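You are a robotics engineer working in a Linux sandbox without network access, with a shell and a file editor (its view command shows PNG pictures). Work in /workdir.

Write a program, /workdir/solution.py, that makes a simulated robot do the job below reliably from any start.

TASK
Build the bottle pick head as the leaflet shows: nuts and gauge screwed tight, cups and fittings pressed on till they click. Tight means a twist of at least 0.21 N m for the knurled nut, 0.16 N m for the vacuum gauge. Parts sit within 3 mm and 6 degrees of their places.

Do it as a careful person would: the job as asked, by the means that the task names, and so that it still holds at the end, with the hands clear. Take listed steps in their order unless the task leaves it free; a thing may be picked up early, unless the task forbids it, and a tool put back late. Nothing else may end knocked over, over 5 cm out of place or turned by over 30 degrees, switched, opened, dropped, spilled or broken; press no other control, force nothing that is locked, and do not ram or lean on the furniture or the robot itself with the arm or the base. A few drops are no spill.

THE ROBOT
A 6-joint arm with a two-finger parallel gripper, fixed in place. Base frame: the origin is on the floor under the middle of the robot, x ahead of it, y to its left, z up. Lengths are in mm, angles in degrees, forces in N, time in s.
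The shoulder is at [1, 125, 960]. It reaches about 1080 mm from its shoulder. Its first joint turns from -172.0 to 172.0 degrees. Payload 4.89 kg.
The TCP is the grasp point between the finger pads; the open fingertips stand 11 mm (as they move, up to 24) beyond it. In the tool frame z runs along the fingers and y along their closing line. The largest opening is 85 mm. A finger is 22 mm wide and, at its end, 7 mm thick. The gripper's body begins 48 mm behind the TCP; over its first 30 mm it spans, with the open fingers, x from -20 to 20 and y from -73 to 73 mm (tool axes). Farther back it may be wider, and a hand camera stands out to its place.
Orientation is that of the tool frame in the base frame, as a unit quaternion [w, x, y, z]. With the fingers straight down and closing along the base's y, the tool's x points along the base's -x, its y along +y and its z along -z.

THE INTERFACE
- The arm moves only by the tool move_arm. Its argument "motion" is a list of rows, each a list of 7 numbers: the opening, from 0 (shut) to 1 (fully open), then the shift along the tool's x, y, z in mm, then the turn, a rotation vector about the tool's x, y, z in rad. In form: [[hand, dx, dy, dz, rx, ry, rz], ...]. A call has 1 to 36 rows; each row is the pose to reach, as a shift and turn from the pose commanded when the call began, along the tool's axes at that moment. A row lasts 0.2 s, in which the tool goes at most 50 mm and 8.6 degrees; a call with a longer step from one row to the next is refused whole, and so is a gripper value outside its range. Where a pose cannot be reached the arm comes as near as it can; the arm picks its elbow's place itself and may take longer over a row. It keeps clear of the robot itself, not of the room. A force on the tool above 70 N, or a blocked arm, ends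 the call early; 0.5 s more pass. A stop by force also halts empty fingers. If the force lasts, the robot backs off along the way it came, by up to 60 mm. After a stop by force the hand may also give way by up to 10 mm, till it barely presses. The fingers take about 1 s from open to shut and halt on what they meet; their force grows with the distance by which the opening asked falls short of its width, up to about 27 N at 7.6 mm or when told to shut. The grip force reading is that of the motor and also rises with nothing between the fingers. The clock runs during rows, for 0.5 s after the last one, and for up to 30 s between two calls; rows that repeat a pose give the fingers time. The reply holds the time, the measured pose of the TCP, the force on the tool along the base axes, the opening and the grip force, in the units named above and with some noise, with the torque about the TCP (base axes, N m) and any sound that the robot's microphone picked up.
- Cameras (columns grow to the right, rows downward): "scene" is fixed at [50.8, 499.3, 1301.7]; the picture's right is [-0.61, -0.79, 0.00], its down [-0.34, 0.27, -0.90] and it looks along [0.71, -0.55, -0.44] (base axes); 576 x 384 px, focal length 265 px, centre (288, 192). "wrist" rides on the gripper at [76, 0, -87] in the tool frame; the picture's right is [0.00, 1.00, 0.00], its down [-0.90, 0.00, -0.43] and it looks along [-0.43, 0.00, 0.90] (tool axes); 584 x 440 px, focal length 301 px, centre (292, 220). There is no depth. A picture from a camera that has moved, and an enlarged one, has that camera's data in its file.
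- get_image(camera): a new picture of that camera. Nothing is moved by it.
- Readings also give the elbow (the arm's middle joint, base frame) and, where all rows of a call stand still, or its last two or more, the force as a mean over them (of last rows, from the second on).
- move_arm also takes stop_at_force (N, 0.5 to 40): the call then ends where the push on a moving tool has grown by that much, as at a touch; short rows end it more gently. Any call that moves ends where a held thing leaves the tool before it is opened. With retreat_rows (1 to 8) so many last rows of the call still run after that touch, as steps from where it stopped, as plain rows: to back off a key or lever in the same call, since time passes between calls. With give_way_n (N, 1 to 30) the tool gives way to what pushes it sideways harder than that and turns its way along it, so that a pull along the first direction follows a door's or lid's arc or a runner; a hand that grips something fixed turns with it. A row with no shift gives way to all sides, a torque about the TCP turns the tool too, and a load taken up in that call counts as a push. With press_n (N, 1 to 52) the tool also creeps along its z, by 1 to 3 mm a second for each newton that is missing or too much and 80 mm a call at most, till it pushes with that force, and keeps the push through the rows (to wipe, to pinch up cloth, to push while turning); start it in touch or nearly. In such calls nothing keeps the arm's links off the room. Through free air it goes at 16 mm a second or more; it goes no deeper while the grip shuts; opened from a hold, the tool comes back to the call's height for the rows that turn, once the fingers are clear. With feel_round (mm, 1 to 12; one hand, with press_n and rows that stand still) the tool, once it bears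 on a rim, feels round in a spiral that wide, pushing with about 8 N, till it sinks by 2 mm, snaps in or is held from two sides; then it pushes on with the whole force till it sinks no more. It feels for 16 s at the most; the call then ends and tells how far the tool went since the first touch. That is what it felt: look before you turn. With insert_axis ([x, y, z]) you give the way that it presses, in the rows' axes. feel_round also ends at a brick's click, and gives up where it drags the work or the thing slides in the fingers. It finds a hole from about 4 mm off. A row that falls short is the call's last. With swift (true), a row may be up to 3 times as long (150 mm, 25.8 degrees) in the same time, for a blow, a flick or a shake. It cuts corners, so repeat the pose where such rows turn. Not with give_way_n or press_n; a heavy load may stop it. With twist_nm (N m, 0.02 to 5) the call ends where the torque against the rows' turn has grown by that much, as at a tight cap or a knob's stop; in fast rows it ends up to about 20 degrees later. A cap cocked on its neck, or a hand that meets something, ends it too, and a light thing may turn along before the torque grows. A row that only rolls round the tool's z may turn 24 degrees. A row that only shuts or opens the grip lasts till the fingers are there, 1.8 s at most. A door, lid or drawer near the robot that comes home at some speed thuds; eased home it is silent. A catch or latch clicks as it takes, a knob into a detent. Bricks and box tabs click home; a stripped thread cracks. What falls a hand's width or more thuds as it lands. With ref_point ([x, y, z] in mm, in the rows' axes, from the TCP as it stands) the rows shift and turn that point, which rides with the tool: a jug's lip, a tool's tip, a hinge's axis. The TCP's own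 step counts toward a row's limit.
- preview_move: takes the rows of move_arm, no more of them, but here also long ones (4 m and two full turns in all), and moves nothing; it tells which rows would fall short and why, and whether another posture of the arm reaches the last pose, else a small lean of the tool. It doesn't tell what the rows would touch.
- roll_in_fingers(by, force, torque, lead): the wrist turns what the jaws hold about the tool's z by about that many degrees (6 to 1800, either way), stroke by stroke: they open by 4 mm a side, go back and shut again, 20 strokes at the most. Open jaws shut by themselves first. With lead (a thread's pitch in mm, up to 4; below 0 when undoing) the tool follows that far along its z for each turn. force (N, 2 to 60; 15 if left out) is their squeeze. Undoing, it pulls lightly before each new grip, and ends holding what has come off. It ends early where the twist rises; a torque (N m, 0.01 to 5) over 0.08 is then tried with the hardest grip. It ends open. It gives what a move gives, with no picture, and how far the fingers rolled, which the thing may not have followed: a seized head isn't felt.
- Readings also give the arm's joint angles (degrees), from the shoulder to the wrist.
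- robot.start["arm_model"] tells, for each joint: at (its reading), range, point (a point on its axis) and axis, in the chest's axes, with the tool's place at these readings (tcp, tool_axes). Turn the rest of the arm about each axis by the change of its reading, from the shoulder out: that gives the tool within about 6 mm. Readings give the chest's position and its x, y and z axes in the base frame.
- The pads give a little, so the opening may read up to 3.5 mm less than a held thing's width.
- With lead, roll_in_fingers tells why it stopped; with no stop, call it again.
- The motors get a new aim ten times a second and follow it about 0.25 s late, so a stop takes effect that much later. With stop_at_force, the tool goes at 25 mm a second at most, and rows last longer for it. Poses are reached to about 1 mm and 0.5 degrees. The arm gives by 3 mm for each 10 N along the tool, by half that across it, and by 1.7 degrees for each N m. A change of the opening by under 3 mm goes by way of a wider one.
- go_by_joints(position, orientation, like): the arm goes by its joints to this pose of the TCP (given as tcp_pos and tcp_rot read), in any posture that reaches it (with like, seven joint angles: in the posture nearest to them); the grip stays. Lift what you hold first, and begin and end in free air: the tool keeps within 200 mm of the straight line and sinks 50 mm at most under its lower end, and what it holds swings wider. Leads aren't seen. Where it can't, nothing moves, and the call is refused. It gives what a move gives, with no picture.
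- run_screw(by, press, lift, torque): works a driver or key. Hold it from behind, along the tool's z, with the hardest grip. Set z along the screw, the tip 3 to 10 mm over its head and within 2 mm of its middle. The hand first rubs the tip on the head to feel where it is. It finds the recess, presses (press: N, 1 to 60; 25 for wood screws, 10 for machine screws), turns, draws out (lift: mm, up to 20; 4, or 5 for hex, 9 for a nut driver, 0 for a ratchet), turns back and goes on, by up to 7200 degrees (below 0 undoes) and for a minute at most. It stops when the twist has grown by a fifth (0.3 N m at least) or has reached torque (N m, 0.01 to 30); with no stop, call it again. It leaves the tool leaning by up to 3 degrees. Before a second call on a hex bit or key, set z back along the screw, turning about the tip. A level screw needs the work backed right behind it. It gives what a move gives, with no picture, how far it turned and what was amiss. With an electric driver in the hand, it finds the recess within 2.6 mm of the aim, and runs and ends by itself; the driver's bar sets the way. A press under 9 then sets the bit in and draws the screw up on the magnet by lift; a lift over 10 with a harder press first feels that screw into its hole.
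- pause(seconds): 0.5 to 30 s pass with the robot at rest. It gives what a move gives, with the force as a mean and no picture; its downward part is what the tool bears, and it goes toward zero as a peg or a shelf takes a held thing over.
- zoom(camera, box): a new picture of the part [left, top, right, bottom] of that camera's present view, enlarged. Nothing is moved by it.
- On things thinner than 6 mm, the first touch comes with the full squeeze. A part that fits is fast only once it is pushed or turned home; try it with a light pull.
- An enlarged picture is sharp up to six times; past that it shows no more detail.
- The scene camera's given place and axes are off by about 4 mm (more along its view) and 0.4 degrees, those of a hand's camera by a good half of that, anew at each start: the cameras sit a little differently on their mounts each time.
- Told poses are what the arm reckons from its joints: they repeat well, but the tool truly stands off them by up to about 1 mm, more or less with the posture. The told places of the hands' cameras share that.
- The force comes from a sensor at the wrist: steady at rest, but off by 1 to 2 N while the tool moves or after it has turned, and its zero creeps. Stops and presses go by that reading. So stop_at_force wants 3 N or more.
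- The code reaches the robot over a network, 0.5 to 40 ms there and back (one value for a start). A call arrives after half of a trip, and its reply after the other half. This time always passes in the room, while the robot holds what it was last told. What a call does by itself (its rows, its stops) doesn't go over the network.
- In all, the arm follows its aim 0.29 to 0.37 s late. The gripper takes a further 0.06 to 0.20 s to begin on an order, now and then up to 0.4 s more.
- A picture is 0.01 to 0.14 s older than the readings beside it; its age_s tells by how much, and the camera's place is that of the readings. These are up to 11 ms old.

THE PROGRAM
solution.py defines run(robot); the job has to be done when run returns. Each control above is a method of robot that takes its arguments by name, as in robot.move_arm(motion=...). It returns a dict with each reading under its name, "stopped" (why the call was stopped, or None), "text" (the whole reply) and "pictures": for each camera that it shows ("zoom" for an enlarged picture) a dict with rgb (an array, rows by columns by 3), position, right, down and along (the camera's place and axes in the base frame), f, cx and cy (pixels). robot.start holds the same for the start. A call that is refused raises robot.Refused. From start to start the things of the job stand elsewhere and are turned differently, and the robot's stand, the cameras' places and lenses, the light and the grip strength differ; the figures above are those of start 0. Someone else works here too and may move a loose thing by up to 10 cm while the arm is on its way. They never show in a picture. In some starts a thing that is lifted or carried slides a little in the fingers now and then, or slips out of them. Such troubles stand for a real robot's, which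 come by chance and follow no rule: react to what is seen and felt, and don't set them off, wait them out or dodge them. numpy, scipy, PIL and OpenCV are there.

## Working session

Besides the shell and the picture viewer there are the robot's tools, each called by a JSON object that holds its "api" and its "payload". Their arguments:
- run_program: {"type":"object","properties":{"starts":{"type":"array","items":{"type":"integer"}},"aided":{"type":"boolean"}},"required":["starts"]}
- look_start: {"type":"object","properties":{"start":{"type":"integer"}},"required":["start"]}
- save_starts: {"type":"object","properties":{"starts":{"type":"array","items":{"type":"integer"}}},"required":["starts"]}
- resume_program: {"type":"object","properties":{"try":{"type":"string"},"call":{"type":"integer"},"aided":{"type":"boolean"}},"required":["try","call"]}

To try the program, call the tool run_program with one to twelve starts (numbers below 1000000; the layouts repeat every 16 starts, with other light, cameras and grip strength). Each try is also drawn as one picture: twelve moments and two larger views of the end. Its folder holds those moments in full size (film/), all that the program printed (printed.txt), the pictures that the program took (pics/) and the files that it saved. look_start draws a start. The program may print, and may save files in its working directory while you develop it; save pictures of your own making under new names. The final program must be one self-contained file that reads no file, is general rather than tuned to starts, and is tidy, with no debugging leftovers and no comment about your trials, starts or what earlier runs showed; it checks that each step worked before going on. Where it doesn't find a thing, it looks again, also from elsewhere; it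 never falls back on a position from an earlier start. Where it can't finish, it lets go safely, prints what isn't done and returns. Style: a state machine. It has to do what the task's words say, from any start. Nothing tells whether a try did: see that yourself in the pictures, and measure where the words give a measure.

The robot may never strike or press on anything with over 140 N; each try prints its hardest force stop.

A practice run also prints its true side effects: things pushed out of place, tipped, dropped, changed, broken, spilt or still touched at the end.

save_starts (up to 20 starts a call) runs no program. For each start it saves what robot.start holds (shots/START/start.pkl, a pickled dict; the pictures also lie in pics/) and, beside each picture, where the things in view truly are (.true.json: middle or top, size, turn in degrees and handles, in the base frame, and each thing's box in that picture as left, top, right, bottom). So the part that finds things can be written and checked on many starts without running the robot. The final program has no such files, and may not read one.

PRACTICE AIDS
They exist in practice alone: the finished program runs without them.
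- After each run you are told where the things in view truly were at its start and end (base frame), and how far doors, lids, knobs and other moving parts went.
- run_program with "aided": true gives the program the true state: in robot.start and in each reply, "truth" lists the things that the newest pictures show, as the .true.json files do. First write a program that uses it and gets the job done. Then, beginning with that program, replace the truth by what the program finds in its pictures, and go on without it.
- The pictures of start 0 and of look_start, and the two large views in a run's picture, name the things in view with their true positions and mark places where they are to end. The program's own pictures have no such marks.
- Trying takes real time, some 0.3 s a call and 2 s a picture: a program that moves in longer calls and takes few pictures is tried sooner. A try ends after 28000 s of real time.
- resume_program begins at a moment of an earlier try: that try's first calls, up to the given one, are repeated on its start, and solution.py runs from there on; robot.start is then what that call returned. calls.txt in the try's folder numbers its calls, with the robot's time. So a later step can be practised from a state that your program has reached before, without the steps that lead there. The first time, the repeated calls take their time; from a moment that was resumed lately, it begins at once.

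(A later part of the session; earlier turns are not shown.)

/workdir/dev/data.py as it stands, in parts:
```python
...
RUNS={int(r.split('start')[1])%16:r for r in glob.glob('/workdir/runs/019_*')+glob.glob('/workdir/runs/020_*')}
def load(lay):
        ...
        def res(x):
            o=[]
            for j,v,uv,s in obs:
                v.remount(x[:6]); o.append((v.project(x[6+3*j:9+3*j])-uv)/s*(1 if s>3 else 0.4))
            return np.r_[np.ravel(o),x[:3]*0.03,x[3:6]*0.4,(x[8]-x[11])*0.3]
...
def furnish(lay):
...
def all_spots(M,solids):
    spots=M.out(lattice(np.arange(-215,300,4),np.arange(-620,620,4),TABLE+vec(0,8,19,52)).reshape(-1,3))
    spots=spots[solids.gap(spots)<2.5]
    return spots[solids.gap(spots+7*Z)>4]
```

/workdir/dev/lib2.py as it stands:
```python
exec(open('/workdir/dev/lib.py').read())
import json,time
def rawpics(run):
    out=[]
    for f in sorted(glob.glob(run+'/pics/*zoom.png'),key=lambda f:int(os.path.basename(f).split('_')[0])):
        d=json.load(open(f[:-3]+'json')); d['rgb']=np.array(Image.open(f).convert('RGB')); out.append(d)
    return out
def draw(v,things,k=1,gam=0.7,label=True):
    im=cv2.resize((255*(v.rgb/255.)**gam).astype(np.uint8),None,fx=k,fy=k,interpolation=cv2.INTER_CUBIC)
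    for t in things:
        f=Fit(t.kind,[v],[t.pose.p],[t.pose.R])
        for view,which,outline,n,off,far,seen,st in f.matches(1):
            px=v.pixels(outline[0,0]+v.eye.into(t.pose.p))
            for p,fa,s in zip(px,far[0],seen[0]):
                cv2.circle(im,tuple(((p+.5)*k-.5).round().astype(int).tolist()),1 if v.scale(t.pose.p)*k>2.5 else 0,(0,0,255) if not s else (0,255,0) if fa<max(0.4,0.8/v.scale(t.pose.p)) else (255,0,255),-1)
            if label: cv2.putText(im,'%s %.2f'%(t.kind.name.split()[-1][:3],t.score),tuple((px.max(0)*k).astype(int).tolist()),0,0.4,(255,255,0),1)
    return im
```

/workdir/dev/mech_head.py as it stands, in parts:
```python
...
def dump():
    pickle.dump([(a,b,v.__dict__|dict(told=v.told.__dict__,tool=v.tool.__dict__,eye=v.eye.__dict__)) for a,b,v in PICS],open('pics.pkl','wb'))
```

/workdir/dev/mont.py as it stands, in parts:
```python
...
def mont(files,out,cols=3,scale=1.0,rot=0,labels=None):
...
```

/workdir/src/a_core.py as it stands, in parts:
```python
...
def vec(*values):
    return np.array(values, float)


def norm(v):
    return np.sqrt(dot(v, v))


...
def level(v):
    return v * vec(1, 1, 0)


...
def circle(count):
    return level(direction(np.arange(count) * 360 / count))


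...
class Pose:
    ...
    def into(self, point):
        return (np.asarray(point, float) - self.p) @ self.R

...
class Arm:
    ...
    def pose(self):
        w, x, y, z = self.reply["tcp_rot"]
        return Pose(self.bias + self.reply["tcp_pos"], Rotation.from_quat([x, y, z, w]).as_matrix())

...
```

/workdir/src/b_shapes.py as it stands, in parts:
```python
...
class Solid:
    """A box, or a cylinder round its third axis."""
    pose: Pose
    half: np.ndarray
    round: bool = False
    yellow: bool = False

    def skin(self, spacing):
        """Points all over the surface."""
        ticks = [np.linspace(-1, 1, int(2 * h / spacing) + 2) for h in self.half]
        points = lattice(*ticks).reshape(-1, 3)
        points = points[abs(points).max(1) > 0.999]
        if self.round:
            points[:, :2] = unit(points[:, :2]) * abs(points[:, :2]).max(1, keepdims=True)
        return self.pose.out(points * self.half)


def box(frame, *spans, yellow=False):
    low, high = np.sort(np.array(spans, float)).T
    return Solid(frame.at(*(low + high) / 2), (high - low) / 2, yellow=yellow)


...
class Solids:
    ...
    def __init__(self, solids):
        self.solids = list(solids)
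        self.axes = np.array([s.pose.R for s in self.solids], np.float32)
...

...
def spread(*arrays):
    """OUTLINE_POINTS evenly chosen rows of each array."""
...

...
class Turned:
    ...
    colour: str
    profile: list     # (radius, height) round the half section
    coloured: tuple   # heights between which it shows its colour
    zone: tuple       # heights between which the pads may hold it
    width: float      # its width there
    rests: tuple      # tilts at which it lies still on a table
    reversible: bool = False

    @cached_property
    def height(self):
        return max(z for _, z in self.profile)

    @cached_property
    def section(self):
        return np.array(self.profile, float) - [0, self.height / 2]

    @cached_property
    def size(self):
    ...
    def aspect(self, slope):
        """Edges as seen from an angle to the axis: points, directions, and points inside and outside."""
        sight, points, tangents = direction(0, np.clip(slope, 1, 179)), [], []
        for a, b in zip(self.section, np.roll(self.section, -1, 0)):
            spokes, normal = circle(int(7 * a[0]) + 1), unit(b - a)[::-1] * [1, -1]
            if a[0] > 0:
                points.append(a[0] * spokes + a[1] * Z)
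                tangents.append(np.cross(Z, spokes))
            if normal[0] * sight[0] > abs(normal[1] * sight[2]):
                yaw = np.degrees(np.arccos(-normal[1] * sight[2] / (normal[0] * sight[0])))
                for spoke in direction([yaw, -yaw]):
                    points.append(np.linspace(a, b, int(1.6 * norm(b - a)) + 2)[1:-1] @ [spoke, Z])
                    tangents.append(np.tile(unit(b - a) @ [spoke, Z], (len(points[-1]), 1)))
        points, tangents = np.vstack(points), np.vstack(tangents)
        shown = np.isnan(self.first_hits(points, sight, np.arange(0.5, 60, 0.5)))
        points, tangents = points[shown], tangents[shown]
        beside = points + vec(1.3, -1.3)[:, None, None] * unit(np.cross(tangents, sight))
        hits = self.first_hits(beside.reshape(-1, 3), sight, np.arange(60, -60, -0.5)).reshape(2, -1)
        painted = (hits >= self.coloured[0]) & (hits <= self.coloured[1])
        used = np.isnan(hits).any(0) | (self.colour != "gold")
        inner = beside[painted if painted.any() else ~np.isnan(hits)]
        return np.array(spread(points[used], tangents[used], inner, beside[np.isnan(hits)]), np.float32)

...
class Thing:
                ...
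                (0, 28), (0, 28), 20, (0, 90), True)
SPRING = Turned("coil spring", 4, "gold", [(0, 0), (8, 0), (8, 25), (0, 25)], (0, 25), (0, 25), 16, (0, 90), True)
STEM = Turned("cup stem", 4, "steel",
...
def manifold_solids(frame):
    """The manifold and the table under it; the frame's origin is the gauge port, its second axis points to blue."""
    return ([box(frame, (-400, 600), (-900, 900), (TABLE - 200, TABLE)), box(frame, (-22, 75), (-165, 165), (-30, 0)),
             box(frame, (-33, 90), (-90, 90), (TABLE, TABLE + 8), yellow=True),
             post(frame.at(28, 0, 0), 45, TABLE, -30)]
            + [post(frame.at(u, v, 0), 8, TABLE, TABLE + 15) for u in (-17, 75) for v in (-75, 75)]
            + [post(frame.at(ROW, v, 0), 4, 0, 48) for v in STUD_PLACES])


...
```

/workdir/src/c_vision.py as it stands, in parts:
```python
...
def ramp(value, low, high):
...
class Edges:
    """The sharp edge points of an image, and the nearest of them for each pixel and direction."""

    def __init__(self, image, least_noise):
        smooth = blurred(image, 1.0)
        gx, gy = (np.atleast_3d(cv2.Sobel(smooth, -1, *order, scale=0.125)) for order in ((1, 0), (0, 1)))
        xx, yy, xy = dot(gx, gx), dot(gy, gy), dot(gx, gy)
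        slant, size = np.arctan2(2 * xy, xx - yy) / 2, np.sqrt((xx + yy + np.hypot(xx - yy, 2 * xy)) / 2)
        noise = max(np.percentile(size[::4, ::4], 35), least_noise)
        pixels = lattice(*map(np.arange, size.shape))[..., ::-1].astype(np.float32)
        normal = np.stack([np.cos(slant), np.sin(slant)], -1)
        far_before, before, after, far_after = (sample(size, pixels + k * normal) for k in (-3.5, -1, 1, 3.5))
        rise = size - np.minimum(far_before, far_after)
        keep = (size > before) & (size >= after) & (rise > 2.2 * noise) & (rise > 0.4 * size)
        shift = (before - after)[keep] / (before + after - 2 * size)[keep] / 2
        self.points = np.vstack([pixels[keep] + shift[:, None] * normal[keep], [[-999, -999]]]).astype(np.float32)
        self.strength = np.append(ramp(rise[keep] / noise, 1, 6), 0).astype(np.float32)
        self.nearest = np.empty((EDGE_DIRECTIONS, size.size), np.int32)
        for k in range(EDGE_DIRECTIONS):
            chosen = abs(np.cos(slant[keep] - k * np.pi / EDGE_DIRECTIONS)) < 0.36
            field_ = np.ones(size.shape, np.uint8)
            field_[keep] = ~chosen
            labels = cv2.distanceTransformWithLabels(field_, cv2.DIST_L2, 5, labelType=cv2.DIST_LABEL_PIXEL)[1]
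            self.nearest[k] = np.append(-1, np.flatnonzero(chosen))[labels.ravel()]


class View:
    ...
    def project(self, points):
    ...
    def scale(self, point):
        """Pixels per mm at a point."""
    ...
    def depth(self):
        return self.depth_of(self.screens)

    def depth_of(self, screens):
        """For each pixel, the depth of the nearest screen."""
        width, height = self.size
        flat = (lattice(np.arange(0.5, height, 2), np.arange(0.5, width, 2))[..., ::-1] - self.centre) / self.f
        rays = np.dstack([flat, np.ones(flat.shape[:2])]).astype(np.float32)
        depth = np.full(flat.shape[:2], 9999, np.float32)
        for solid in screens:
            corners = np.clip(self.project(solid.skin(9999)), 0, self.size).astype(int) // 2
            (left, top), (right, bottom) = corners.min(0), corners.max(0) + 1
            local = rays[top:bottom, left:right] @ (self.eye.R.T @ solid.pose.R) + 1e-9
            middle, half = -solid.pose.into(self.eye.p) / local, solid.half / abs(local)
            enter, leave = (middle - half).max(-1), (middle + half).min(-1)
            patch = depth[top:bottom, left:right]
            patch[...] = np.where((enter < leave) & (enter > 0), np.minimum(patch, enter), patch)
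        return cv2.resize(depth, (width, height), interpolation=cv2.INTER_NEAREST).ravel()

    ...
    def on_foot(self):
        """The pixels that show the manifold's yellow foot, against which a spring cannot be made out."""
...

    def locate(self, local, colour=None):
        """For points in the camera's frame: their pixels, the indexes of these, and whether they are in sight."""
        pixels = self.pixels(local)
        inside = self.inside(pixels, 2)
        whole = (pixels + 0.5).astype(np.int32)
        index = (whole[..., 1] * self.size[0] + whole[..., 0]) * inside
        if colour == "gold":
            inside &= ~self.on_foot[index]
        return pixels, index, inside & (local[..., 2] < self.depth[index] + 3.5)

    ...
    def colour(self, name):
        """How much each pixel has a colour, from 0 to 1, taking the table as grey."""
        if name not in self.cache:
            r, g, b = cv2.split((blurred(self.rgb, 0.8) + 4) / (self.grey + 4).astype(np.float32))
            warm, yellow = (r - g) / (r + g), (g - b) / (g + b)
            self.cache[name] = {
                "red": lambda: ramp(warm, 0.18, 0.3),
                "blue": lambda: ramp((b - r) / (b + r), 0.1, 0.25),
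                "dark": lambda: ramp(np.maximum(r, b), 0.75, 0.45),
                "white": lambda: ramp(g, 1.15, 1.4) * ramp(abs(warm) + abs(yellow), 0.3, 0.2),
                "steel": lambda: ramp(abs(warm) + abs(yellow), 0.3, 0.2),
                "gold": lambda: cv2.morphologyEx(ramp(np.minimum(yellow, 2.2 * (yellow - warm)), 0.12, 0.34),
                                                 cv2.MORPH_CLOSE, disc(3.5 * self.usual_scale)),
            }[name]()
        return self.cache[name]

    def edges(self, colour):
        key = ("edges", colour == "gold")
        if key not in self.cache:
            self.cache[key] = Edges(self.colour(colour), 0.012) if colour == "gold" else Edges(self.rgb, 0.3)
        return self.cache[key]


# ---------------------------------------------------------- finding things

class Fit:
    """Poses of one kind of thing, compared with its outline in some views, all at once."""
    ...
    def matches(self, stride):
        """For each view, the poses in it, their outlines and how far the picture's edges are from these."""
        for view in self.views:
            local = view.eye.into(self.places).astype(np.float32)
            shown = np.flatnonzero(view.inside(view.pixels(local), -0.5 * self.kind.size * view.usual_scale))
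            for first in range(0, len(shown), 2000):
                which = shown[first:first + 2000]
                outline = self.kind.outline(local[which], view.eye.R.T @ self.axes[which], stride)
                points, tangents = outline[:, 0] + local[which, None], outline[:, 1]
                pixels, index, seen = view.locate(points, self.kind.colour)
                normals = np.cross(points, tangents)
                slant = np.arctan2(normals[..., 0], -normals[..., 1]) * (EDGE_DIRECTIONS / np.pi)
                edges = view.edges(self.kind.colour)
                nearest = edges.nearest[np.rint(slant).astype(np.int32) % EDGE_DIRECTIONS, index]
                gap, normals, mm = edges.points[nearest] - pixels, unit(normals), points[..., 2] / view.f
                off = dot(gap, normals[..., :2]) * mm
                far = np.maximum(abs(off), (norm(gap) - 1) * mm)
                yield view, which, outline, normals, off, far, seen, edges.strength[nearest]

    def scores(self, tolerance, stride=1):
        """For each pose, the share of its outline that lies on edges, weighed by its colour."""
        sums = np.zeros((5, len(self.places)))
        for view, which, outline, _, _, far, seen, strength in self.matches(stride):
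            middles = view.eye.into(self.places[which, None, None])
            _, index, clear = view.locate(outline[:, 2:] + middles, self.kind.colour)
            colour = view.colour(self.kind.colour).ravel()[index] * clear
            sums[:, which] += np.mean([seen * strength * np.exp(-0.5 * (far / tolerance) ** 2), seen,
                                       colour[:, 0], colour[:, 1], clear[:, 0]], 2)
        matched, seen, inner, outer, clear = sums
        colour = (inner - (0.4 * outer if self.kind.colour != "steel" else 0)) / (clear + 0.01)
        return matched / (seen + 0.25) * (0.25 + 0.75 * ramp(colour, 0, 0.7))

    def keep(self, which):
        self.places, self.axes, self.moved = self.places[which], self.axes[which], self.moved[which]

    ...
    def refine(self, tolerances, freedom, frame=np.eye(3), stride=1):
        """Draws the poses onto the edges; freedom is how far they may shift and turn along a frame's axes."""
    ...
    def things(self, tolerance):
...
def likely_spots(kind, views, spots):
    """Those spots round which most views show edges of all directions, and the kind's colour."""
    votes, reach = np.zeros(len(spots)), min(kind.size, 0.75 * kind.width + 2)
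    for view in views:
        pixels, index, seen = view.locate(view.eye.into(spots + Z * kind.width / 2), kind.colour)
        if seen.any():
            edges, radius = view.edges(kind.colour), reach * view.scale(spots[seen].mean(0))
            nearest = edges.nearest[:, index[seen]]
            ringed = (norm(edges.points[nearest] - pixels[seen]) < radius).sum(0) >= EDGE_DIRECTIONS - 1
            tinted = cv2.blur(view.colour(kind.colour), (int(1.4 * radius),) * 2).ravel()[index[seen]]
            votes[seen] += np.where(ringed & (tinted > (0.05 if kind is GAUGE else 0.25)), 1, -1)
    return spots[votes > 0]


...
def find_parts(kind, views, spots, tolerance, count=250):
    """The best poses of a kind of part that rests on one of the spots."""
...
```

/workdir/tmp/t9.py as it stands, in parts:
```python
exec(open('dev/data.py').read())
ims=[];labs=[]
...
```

View /workdir/tmp/m.png

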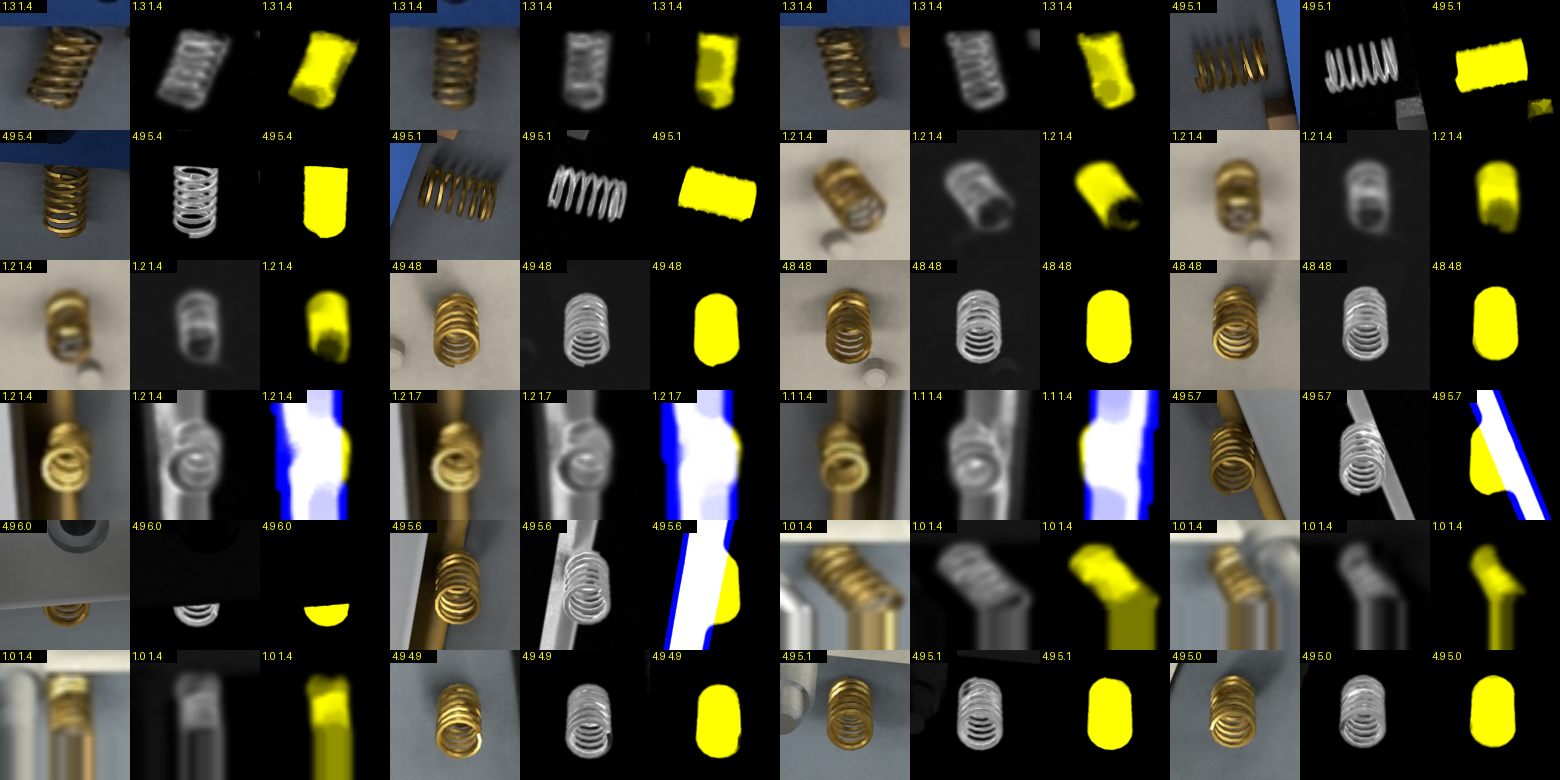

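```bash
cd /workdir && cp src/c_vision.py old/c_vision_foot.py && cp src/b_shapes.py old/b_shapes_foot.py && python - <<'E'
s=open('src/c_vision.py').read()
a=s.index('    @cached_property\n    def on_foot'); b=s.index('    def locate')
s=s[:a]+s[b:]
s=s.replace("def locate(self, local, colour=None)","def locate(self, local)").replace('''        if colour == "gold":
            inside &= ~self.on_foot[index]
''','').replace('''        return self.depth_of(self.screens)

    def depth_of(self, screens):
''','').replace("for solid in screens:","for solid in self.screens:")
s=s.replace("view.locate(points, self.kind.colour)","view.locate(points)").replace("kind.width / 2), kind.colour)","kind.width / 2))")
a=s.index('    def edges'); b=s.index('# ---------------------------------------------------------- finding')
s=s[:a]+'''    def edges(self, colour):
        """The picture's edges; where a spring's turns are told apart, its closed outline is added."""
        closed = colour == "gold" and self.usual_scale > 2.5
        if closed not in self.cache:
            self.cache[closed] = Edges(np.dstack([self.rgb, 150 * self.colour(colour)]) if closed else self.rgb)
        return self.cache[closed]


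'''+s[b:]
s=s.replace("def __init__(self, image, least_noise)","def __init__(self, image)").replace("35), least_noise)","35), 0.3)")
a=s.index('    def scores'); b=s.index('    def keep(')
s=s[:a]+'''    def scores(self, tolerance, stride=1):
        """For each pose, the share of its outline that lies on edges on all sides, weighed by its colour."""
        sides, tints = np.zeros((len(self.places), 2, 4)), np.zeros((3, len(self.places)))
        for view, which, outline, normals, _, far, seen, strength in self.matches(stride):
            facing = np.square(np.square(normals @ (circle(8)[:4] @ view.eye.R).T.astype(np.float32)))
            matched = seen * strength * np.exp(-0.5 * (far / tolerance) ** 2)
            sides[which] += np.stack([matched, 0.1 + 0.9 * seen], 1) @ facing / seen.shape[1]
            _, index, clear = view.locate(outline[:, 2:] + view.eye.into(self.places[which, None, None]))
            colour = view.colour(self.kind.colour).ravel()[index] * clear
            tints[:, which] += np.mean([colour[:, 0], colour[:, 1], clear[:, 0]], 2)
        shares, (inner, outer, clear) = sides[:, 0] / (sides[:, 1] + 0.07), tints
        colour = (inner - (0.4 * outer if self.kind.colour != "steel" else 0)) / (clear + 0.01)
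        return (shares.min(1) + shares.mean(1)) / 2 * (0.25 + 0.75 * ramp(colour, 0, 0.6))

'''+s[b:]
s=s.replace("0.12, 0.34)","0.1, 0.3)")
open('src/c_vision.py','w').write(s)
s=open('src/b_shapes.py').read()
s=s.replace("    yellow: bool = False\n","").replace(", yellow=False","").replace(", yellow=yellow","").replace(", yellow=True","")
s=s.replace('''        used = np.isnan(hits).any(0) | (self.colour != "gold")\n''','').replace("spread(points[used], tangents[used],","spread(points, tangents,")
s=s.replace("[(0, 0), (8, 0), (8, 25), (0, 25)], (0, 25), (0, 25), 16, (0, 90), True)","[(6, 0), (7.8, 0), (7.8, 24), (6, 24)],\n                (0, 24), (0, 24), 15.8, (0, 90), True)")
open('src/b_shapes.py','w').write(s)
E
sed -i 's/^    for k in PARTS:\n        o=/XX/' tmp/t8.py; cat > tmp/par.sh <<'E'
#!/bin/bash
# usage: par.sh script args...  (splits args over two processes)
s=$1; shift; a=("$@"); n=$(( (${#a[@]}+1)/2 ))
export OMP_NUM_THREADS=1 OPENBLAS_NUM_THREADS=1
python $s "${a[@]:0:$n}" > tmp/o1 2>&1 & python $s "${a[@]:$n}" > tmp/o2 2>&1; wait; cat tmp/o1 tmp/o2
E
chmod +x tmp/par.sh; tmp/par.sh tmp/t8.py 0 1 2 4 7 8 10 15 | grep -v -E "stem|cup|fittin"
```

```text
L 0 [ 0.8  4.   1.8  0.3  2.9  2.1  1.4  2.1 11.8]
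   sleeve 0.79(1.5,0/0) 0.70(1.7,0/0) 0.26?[78,-104,-43]85
   spring 0.59(1.4,1/0) 0.55(1.2,0/0) 0.54(1.2,1/0) 0.52(1.6,0/0) 0.18?[83,-81,-35]84
   nut 0.79?[-72,38,-45]0 0.71(1.3,36/35) 0.23?[82,98,-38]89
   gauge 0.56?[192,-42,-33]0 0.15?[75,-129,20]94
L 1 [ 0.6  4.1  1.4  0.1  2.8  2.1  1.3  1.6 14. ]
   sleeve 0.73(1.3,1/0) 0.62(1.0,0/0) 0.39?[77,155,-42]94
   spring 0.53(1.6,1/0) 0.51(0.8,3/0) 0.45(1.9,1/0) 0.44(2.0,1/0) 0.21?[78,86,-36]95
   nut 0.78?[-123,292,-45]0 0.77(1.3,0/0) 0.26?[78,-104,-40]88
   gauge 0.53?[174,36,-33]1 0.12?[74,143,19]96
L 2 [ 0.8  4.4  1.4  0.1  2.1  2.   1.2  1.7 10.7]
   sleeve 0.72(2.1,1/0) 0.69(2.3,1/0) 0.26?[77,-104,-42]85
   spring 0.57(1.8,1/0) 0.48(2.2,0/0) 0.48(2.2,1/0) 0.29(3.0,96/90) 0.18?[77,63,-36]87
   nut 0.70(1.3,2/0) 0.49?[-71,58,-39]89 0.23?[78,103,-39]89
   gauge 0.46?[140,-20,-34]0 0.10?[260,-103,-13]86
L 4 [ 0.5  3.6  1.5  0.1  2.5  2.1  1.3  1.5 12.7]
   sleeve 0.86(0.9,0/0) 0.84(1.2,0/0) 0.28?[75,-100,-42]95
   spring 0.55(1.8,0/0) 0.50(1.1,4/0) 0.45(1.7,1/0) 0.33(1.8,90/90) 0.26?[78,-62,-36]95
   nut 0.78(1.1,1/0) 0.75?[139,-39,-45]0 0.17?[81,-143,-37]82
   gauge 0.69?[-184,-174,-33]0 0.16?[76,-128,19]95
L 7 [ 0.7  5.   1.6  0.3  4.6  3.   2.2  2.1 17.2]
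   sleeve 0.72(2.2,0/0) 0.63(1.6,1/0) 0.30?[73,-100,-42]95
   spring 0.68(1.4,1/0) 0.62(1.6,0/0) 0.47(2.2,1/0) 0.38(1.3,3/0) 0.25?[83,-58,-35]74
   nut 0.72?[138,247,-46]0 0.72(1.3,1/0)
   gauge 0.51?[-51,-24,-33]0 0.16?[75,-128,19]96
L 8 [ 0.5  4.3  1.6  0.1  3.3  2.6  1.6  2.1 13.9]
   sleeve 0.81(1.5,0/0) 0.58(1.5,91/90) 0.30?[74,-100,-42]95
   spring 0.54(1.4,1/0) 0.53(1.2,3/0) 0.52(1.1,1/0) 0.32(3.1,93/90) 0.25?[78,-59,-36]95
   nut 0.82?[-170,84,-45]0 0.77(3.0,0/0) 0.30?[81,95,-38]82
   gauge 0.59?[-106,-339,-33]0 0.15?[75,-128,19]95
L 10 [ 0.5  3.2  1.1  0.1  2.6  2.   1.2  1.4 13.1]
   sleeve 0.68(2.4,0/0) 0.61(2.8,0/0) 0.29?[72,-101,-42]84
   spring 0.71(2.3,1/0) 0.58(2.2,0/0) 0.51(2.0,1/0) 0.42(2.6,0/0) 0.25?[78,-61,-36]84
   nut 0.72(2.6,2/0) 0.66?[-38,297,-27]1
   gauge 0.60?[-140,-293,-32]0 0.15?[74,132,20]96
L 15 [ 0.6  3.1  1.1  0.1  2.2  2.1  1.3  1.8 11.7]
   sleeve 0.82(1.6,0/0) 0.41(1.7,0/0) 0.23?[75,-105,-42]85
   spring 0.54(1.1,3/0) 0.49(1.6,0/0) 0.49(1.5,0/0) 0.35(2.2,97/90) 0.29?[77,-61,-37]95
   nut 0.60(1.8,52/52) 0.59?[-88,-71,-42]34 0.24?[77,144,-37]96
   gauge 0.58?[200,-328,-32]0 0.11?[260,-100,-38]52
```

```bash
cd /workdir && cat > tmp/t10.py <<'E'
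exec(open('dev/data.py').read())
for lay in map(int,sys.argv[1:]):
    T,V,S,M,P,solids=furnish(lay); spots=all_spots(M,solids); res={}; keep=[]
    for k in sorted({v.tag[0] for v in V if isinstance(v.tag,tuple)}):
        vs=[v for v in V if isinstance(v.tag,tuple) and v.tag[0]==k]; t=vs[0].tag[1]; C=vec(*t['centre'])
        kind=[q for q in PARTS+(BAR,) if q.name==t['name']][0]; t0=time.time()
        if kind is BAR: continue
        if kind is STEM:
            f=Fit(kind,vs,[C],[np.eye(3)]); f.refine(np.geomspace(2,.25,8),(3,3,3,3,3,3)); f=f.things(0.25)
        else: f=find_parts(kind,vs,spots[norm(level(spots-C))<9],0.25,60)
        if not f: res.setdefault(kind.name,[]).append('NONE'); continue
        f=f[0]; dt=time.time()-t0; sub=[]
        for pair in itertools.combinations(vs,2):
            g=Fit(kind,pair,[f.pose.p],[f.pose.R]); g.refine((.6,.4,.25,.25),(5,5,5,10,10,10)); sub.append(norm(g.places[0]-f.pose.p))
        res.setdefault(kind.name,[]).append('%.2f(%.1f,z%.1f,%.0f/%d,%.1f)'%(f.score,norm(f.pose.p-C),M.into(f.skin)[:,2].min()-TABLE,f.tilt,t['tilt'],max(sub)))
        keep.append((kind.name,[V.index(v) for v in vs],f.pose.p,f.pose.R,f.score))
        for v in vs: v.cache.clear()
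    pickle.dump(keep,open(RUNS[lay]+'/close.pkl','wb'))
    print('L',lay,round(dt,1)); [print('  ',k.split()[-1][:6],*v) for k,v in res.items()]
E
tmp/par.sh tmp/t10.py 0 2 4 7 8 15; cat > tmp/t11.py <<'E'
exec(open('dev/data.py').read())
ims=[]
for lay in (4,15):
    T,V,S,M,P,solids=furnish(lay); seen=set()
    for name,idx,p,R,s in pickle.load(open(RUNS[lay]+'/close.pkl','rb')):
        t=Thing([q for q in PARTS if q.name==name][0],Pose(p,R),s); key=(name,round(t.tilt/45))
        if key in seen: continue
        seen.add(key); v=V[idx[0]]; c=v.project(p); n=int(v.scale(p)*t.kind.size*2.3)
        ims.append(cv2.resize(cv2.getRectSubPix(draw(v,[t],2,label=False),(2*n,2*n),tuple((c*2).tolist())),(260,260),interpolation=cv2.INTER_AREA))
mont(ims,'tmp/m.png',6)
E
python tmp/t11.py
```

```text
L 0 0.4
   spring 0.40(1.5,z-1.3,1/0,0.4) 0.37(1.4,z-0.9,2/0,0.3) 0.40(1.0,z-0.4,1/0,0.5) 0.33(0.8,z-0.5,4/0,0.5)
   stem 0.62(1.6,z3.0,0/0,0.1) 0.56(1.5,z3.3,0/0,0.4) 0.56(1.2,z3.1,0/0,0.3) 0.55(1.3,z3.2,0/0,0.3)
   sleeve 0.81(1.4,z-0.5,0/0,0.4) 0.80(1.2,z17.8,0/0,0.2)
   nut 0.68(1.3,z-0.6,36/35,0.2)
   cup 0.48(1.5,z-0.7,2/0,0.3) 0.48(1.6,z-1.0,1/0,0.3) 0.42(1.4,z-0.1,58/58,0.2) 0.46(1.3,z-0.4,1/0,0.4)
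L 2 0.3
   sleeve 0.79(2.2,z-0.1,0/0,0.2) 0.70(2.0,z-0.7,0/0,0.5)
   nut 0.67(1.6,z-0.2,0/0,0.4)
   stem 0.54(1.6,z3.3,0/0,0.2) 0.57(1.4,z3.1,0/0,0.2) 0.51(1.7,z3.2,0/0,0.4) 0.49(1.0,z3.1,0/0,0.2)
   spring 0.34(1.4,z-0.7,2/0,0.5) 0.38(1.8,z-0.0,2/0,0.3) 0.32(1.8,z-0.4,89/90,0.6) 0.36(2.3,z0.2,1/0,0.5)
   cup 0.46(1.1,z-0.5,1/0,0.3) 0.46(1.9,z-0.4,0/0,0.4) 0.45(1.3,z-1.1,3/0,0.3) 0.55(1.4,z-0.6,179/180,0.1)
L 4 0.3
   sleeve 0.85(1.0,z-0.2,0/0,0.2) 0.86(0.9,z-0.2,0/0,0.1)
   spring 0.45(1.4,z-1.1,1/0,0.2) 0.42(1.2,z-1.0,2/0,0.4) 0.47(0.8,z-0.6,1/0,0.5) 0.30(1.8,z-2.0,87/90,0.4)
   nut 0.76(1.0,z-0.5,0/0,0.2)
   stem 0.54(1.4,z3.1,0/0,0.2) 0.56(1.2,z3.2,0/0,0.3) 0.55(1.1,z3.3,0/0,0.4) 0.55(1.1,z3.2,0/0,0.2)
   cup 0.48(0.8,z-0.3,0/0,0.5) 0.49(1.2,z-0.4,88/88,0.3) 0.47(1.3,z-0.4,0/0,0.3) 0.45(1.2,z17.8,1/0,0.1)
   fittin 0.68(1.7,z-0.5,0/0,0.2)
L 7 0.4
   spring 0.37(1.9,z0.1,1/0,0.4) 0.32(2.0,z-0.9,1/0,0.5) 0.36(1.0,z-1.4,2/0,0.5) 0.35(0.7,z7.6,0/0,0.3)
   stem 0.58(1.1,z3.2,0/0,0.1) 0.59(1.4,z3.1,0/0,0.1) 0.53(1.8,z2.9,0/0,0.4) 0.52(1.5,z2.8,0/0,0.2)
   nut 0.70(1.2,z17.6,0/0,0.3)
   sleeve 0.61(1.3,z-0.4,0/0,0.2) 0.84(1.7,z-0.4,0/0,0.2)
   fittin 0.67(1.3,z-0.4,0/0,0.2)
   cup 0.49(1.2,z-0.8,0/0,0.3) 0.50(1.7,z-0.9,2/0,0.3) 0.46(1.4,z17.5,1/0,0.3) 0.54(1.7,z-0.4,179/180,0.3)
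L 8 0.3
   spring 0.33(1.4,z-0.2,1/0,0.3) 0.36(1.9,z-0.8,2/0,0.5) 0.37(1.8,z-0.7,1/0,0.3) 0.30(2.4,z0.7,89/90,0.9)
   sleeve 0.85(1.6,z-0.4,0/0,0.1) 0.68(1.3,z-0.7,90/90,0.3)
   stem 0.55(2.3,z2.9,0/0,0.1) 0.53(1.8,z3.3,0/0,0.4) 0.43(1.7,z3.4,0/0,0.6) 0.52(2.0,z3.2,0/0,0.2)
   nut 0.75(2.0,z-0.8,1/0,0.1)
   cup 0.50(1.8,z-0.1,0/0,0.3) 0.56(1.8,z-0.3,179/180,0.3) 0.50(2.4,z-0.8,1/0,0.1) 0.46(2.4,z-0.9,1/0,0.3)
L 15 0.3
   spring 0.37(1.8,z-1.1,2/0,0.6) 0.41(1.4,z-1.0,3/0,0.5) 0.38(1.1,z-0.1,0/0,0.4) 0.25(2.2,z-1.6,90/90,0.7)
   stem 0.60(1.7,z3.3,0/0,0.2) 0.61(1.4,z3.3,0/0,0.2) 0.58(1.9,z3.6,0/0,0.3) 0.58(1.3,z3.3,0/0,0.2)
   sleeve 0.83(1.5,z-0.1,0/0,0.1) 0.78(1.5,z-0.1,0/0,0.3)
   nut 0.71(1.7,z-0.7,52/52,0.1)
   cup 0.49(1.7,z-0.3,0/0,0.2) 0.49(1.9,z-0.5,2/0,0.2) 0.44(1.1,z17.6,1/0,0.2) 0.51(1.5,z-0.2,179/180,0.2)
```

View /workdir/tmp/m.png

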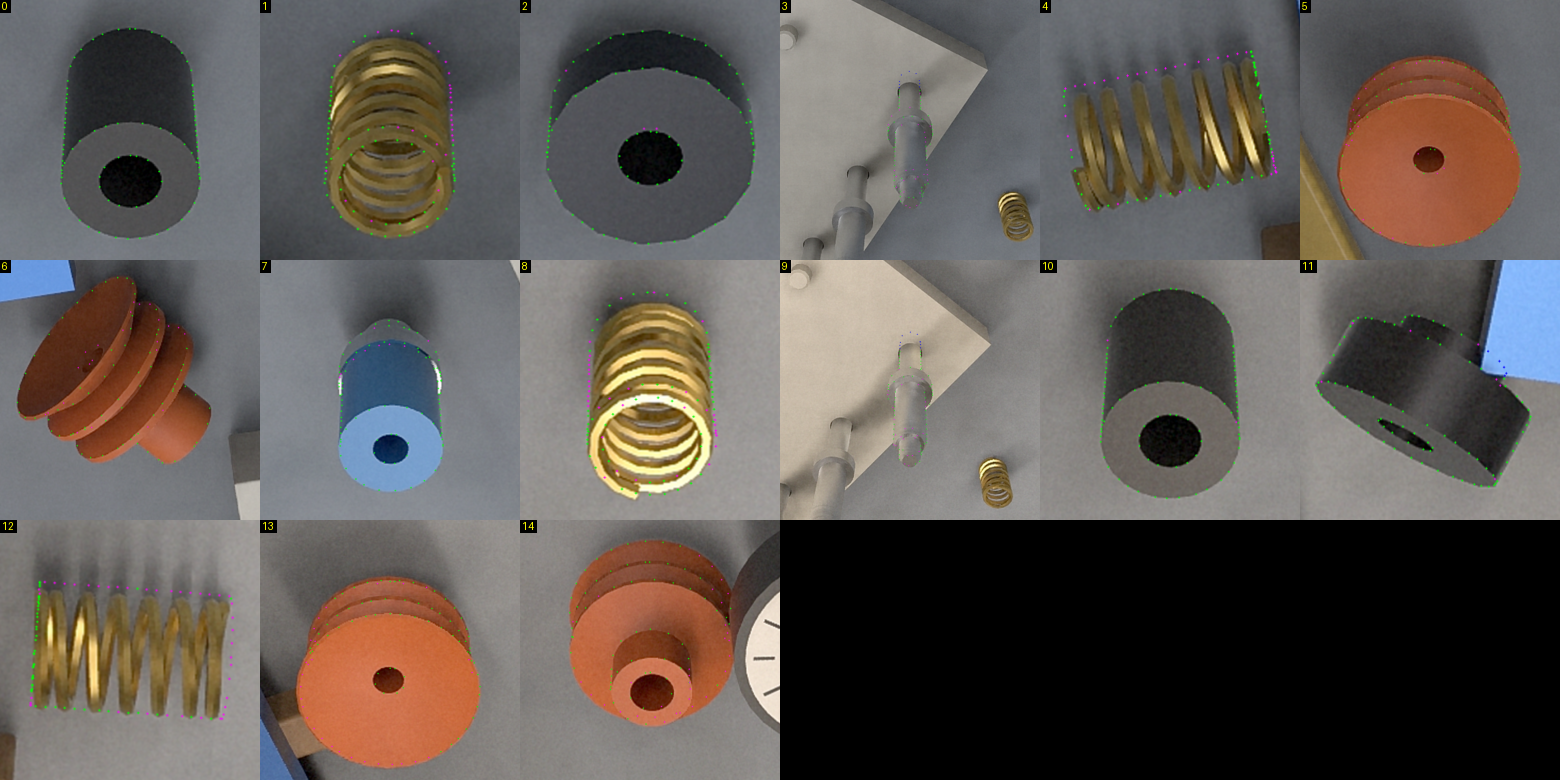

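```bash
cd /workdir && cat > tmp/t12.py <<'E'
exec(open('dev/data.py').read())
import dataclasses
which=sys.argv[1]
base,x,prof={'spring':(SPRING,[5.7,7.3,24,0.7],lambda x:[(x[0],x[3]),(x[1],x[3]),(x[1],x[2]-x[3]),(x[0],x[2]-x[3])]),
 'cup':(CUP,[4,7.4,10,15.6,14,15.5,11.3,18.5,21.5,23,25.3,16.6,29.5,2.9,26],lambda x:[(x[0],0),(x[1],0),(x[1],x[2]),(x[3],x[4]),(x[3],x[5]),(x[6],x[7]),(x[3],x[8]),(x[3],x[9]),(x[6],x[10]),(x[11],x[12]),(x[13],x[14])]),
 'stem':(STEM,[4.75,43,9,50,6,81.5,5,83.5,3.8,90,2.3,92],lambda x:[(0,0),(3.5,0),(x[0],1.5),(x[0],x[1]),(x[2],x[1]),(x[2],x[3]),(x[4],x[3]),(x[4],x[5]),(x[6],x[7]),(x[8],x[7]),(x[8],x[9]),(x[10],x[11]),(0,x[11])])}[which]
if which=='spring': x=[5.7,7.3,23]; prof=lambda x:[(x[0],0),(x[1],0),(x[1],x[2]),(x[0],x[2])]
ex=[]
for lay in (4,15,0):
    T,V,S,M,P,solids=furnish(lay)
    ex+=[([V[i] for i in idx],p,R) for name,idx,p,R,s in pickle.load(open(RUNS[lay]+'/close.pkl','rb')) if name==base.name]
ex=ex[::2] if which=='stem' else ex
def ev(x):
    k=dataclasses.replace(base,profile=prof(x)); o=[]
    for vs,p,R in ex:
        f=Fit(k,vs,[p],[R]); f.refine((.7,.5,.35,.25,.25),(5,5,5,10,10,10)); o.append(f.scores(0.25)[0])
    return np.mean(o)
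x=np.array(x,float); best=ev(x); print(best)
for step in (0.4,0.2,0.2,0.1):
    for i in range(len(x)):
        for d in (step,-step):
            y=x.copy(); y[i]+=d; e=ev(y)
            if e>best+0.003: x,best=y,e; break
    print(which,round(best,3),np.round(prof(x),2).tolist(),flush=True)
E
time tmp/par.sh tmp/t12.py spring cup; python tmp/t12.py stem
```

```text
0.5707098486773137
spring 0.582 [[6.1, 0.0], [7.3, 0.0], [7.3, 23.0], [6.1, 23.0]]
spring 0.598 [[6.1, 0.0], [7.5, 0.0], [7.5, 23.0], [6.1, 23.0]]
spring 0.598 [[6.1, 0.0], [7.5, 0.0], [7.5, 23.0], [6.1, 23.0]]
spring 0.61 [[6.1, 0.0], [7.4, 0.0], [7.4, 23.0], [6.1, 23.0]]
0.45081909765822775
cup 0.691 [[4.0, 0.0], [7.4, 0.0], [7.4, 10.0], [16.0, 13.6], [16.0, 15.1], [10.9, 18.5], [16.0, 21.1], [16.0, 22.6], [10.9, 24.9], [17.0, 29.5], [2.9, 25.6]]
cup 0.701 [[4.0, 0.0], [7.4, 0.0], [7.4, 10.0], [16.0, 13.6], [16.0, 14.9], [10.9, 18.5], [16.0, 21.1], [16.0, 22.6], [10.9, 24.9], [17.0, 29.5], [2.9, 25.4]]
cup 0.701 [[4.0, 0.0], [7.4, 0.0], [7.4, 10.0], [16.0, 13.6], [16.0, 14.9], [10.9, 18.5], [16.0, 21.1], [16.0, 22.6], [10.9, 24.9], [17.0, 29.5], [2.9, 25.4]]
cup 0.701 [[4.0, 0.0], [7.4, 0.0], [7.4, 10.0], [16.0, 13.6], [16.0, 14.9], [10.9, 18.5], [16.0, 21.1], [16.0, 22.6], [10.9, 24.9], [17.0, 29.5], [2.9, 25.4]]
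0.5763142392872456
stem 0.612 [[0.0, 0.0], [3.5, 0.0], [4.75, 1.5], [4.75, 43.4], [9.0, 43.4], [9.0, 49.6], [6.0, 49.6], [6.0, 81.5], [5.0, 83.9], [3.8, 83.9], [3.8, 90.0], [2.3, 92.0], [0.0, 92.0]]
stem 0.616 [[0.0, 0.0], [3.5, 0.0], [4.75, 1.5], [4.75, 43.4], [9.0, 43.4], [9.0, 49.8], [6.0, 49.8], [6.0, 81.5], [5.0, 83.9], [3.8, 83.9], [3.8, 90.0], [2.3, 92.0], [0.0, 92.0]]
stem 0.616 [[0.0, 0.0], [3.5, 0.0], [4.75, 1.5], [4.75, 43.4], [9.0, 43.4], [9.0, 49.8], [6.0, 49.8], [6.0, 81.5], [5.0, 83.9], [3.8, 83.9], [3.8, 90.0], [2.3, 92.0], [0.0, 92.0]]
stem 0.616 [[0.0, 0.0], [3.5, 0.0], [4.75, 1.5], [4.75, 43.4], [9.0, 43.4], [9.0, 49.8], [6.0, 49.8], [6.0, 81.5], [5.0, 83.9], [3.8, 83.9], [3.8, 90.0], [2.3, 92.0], [0.0, 92.0]]
real	0m45.322s
user	0m55.244s
sys	0m4.425s
```

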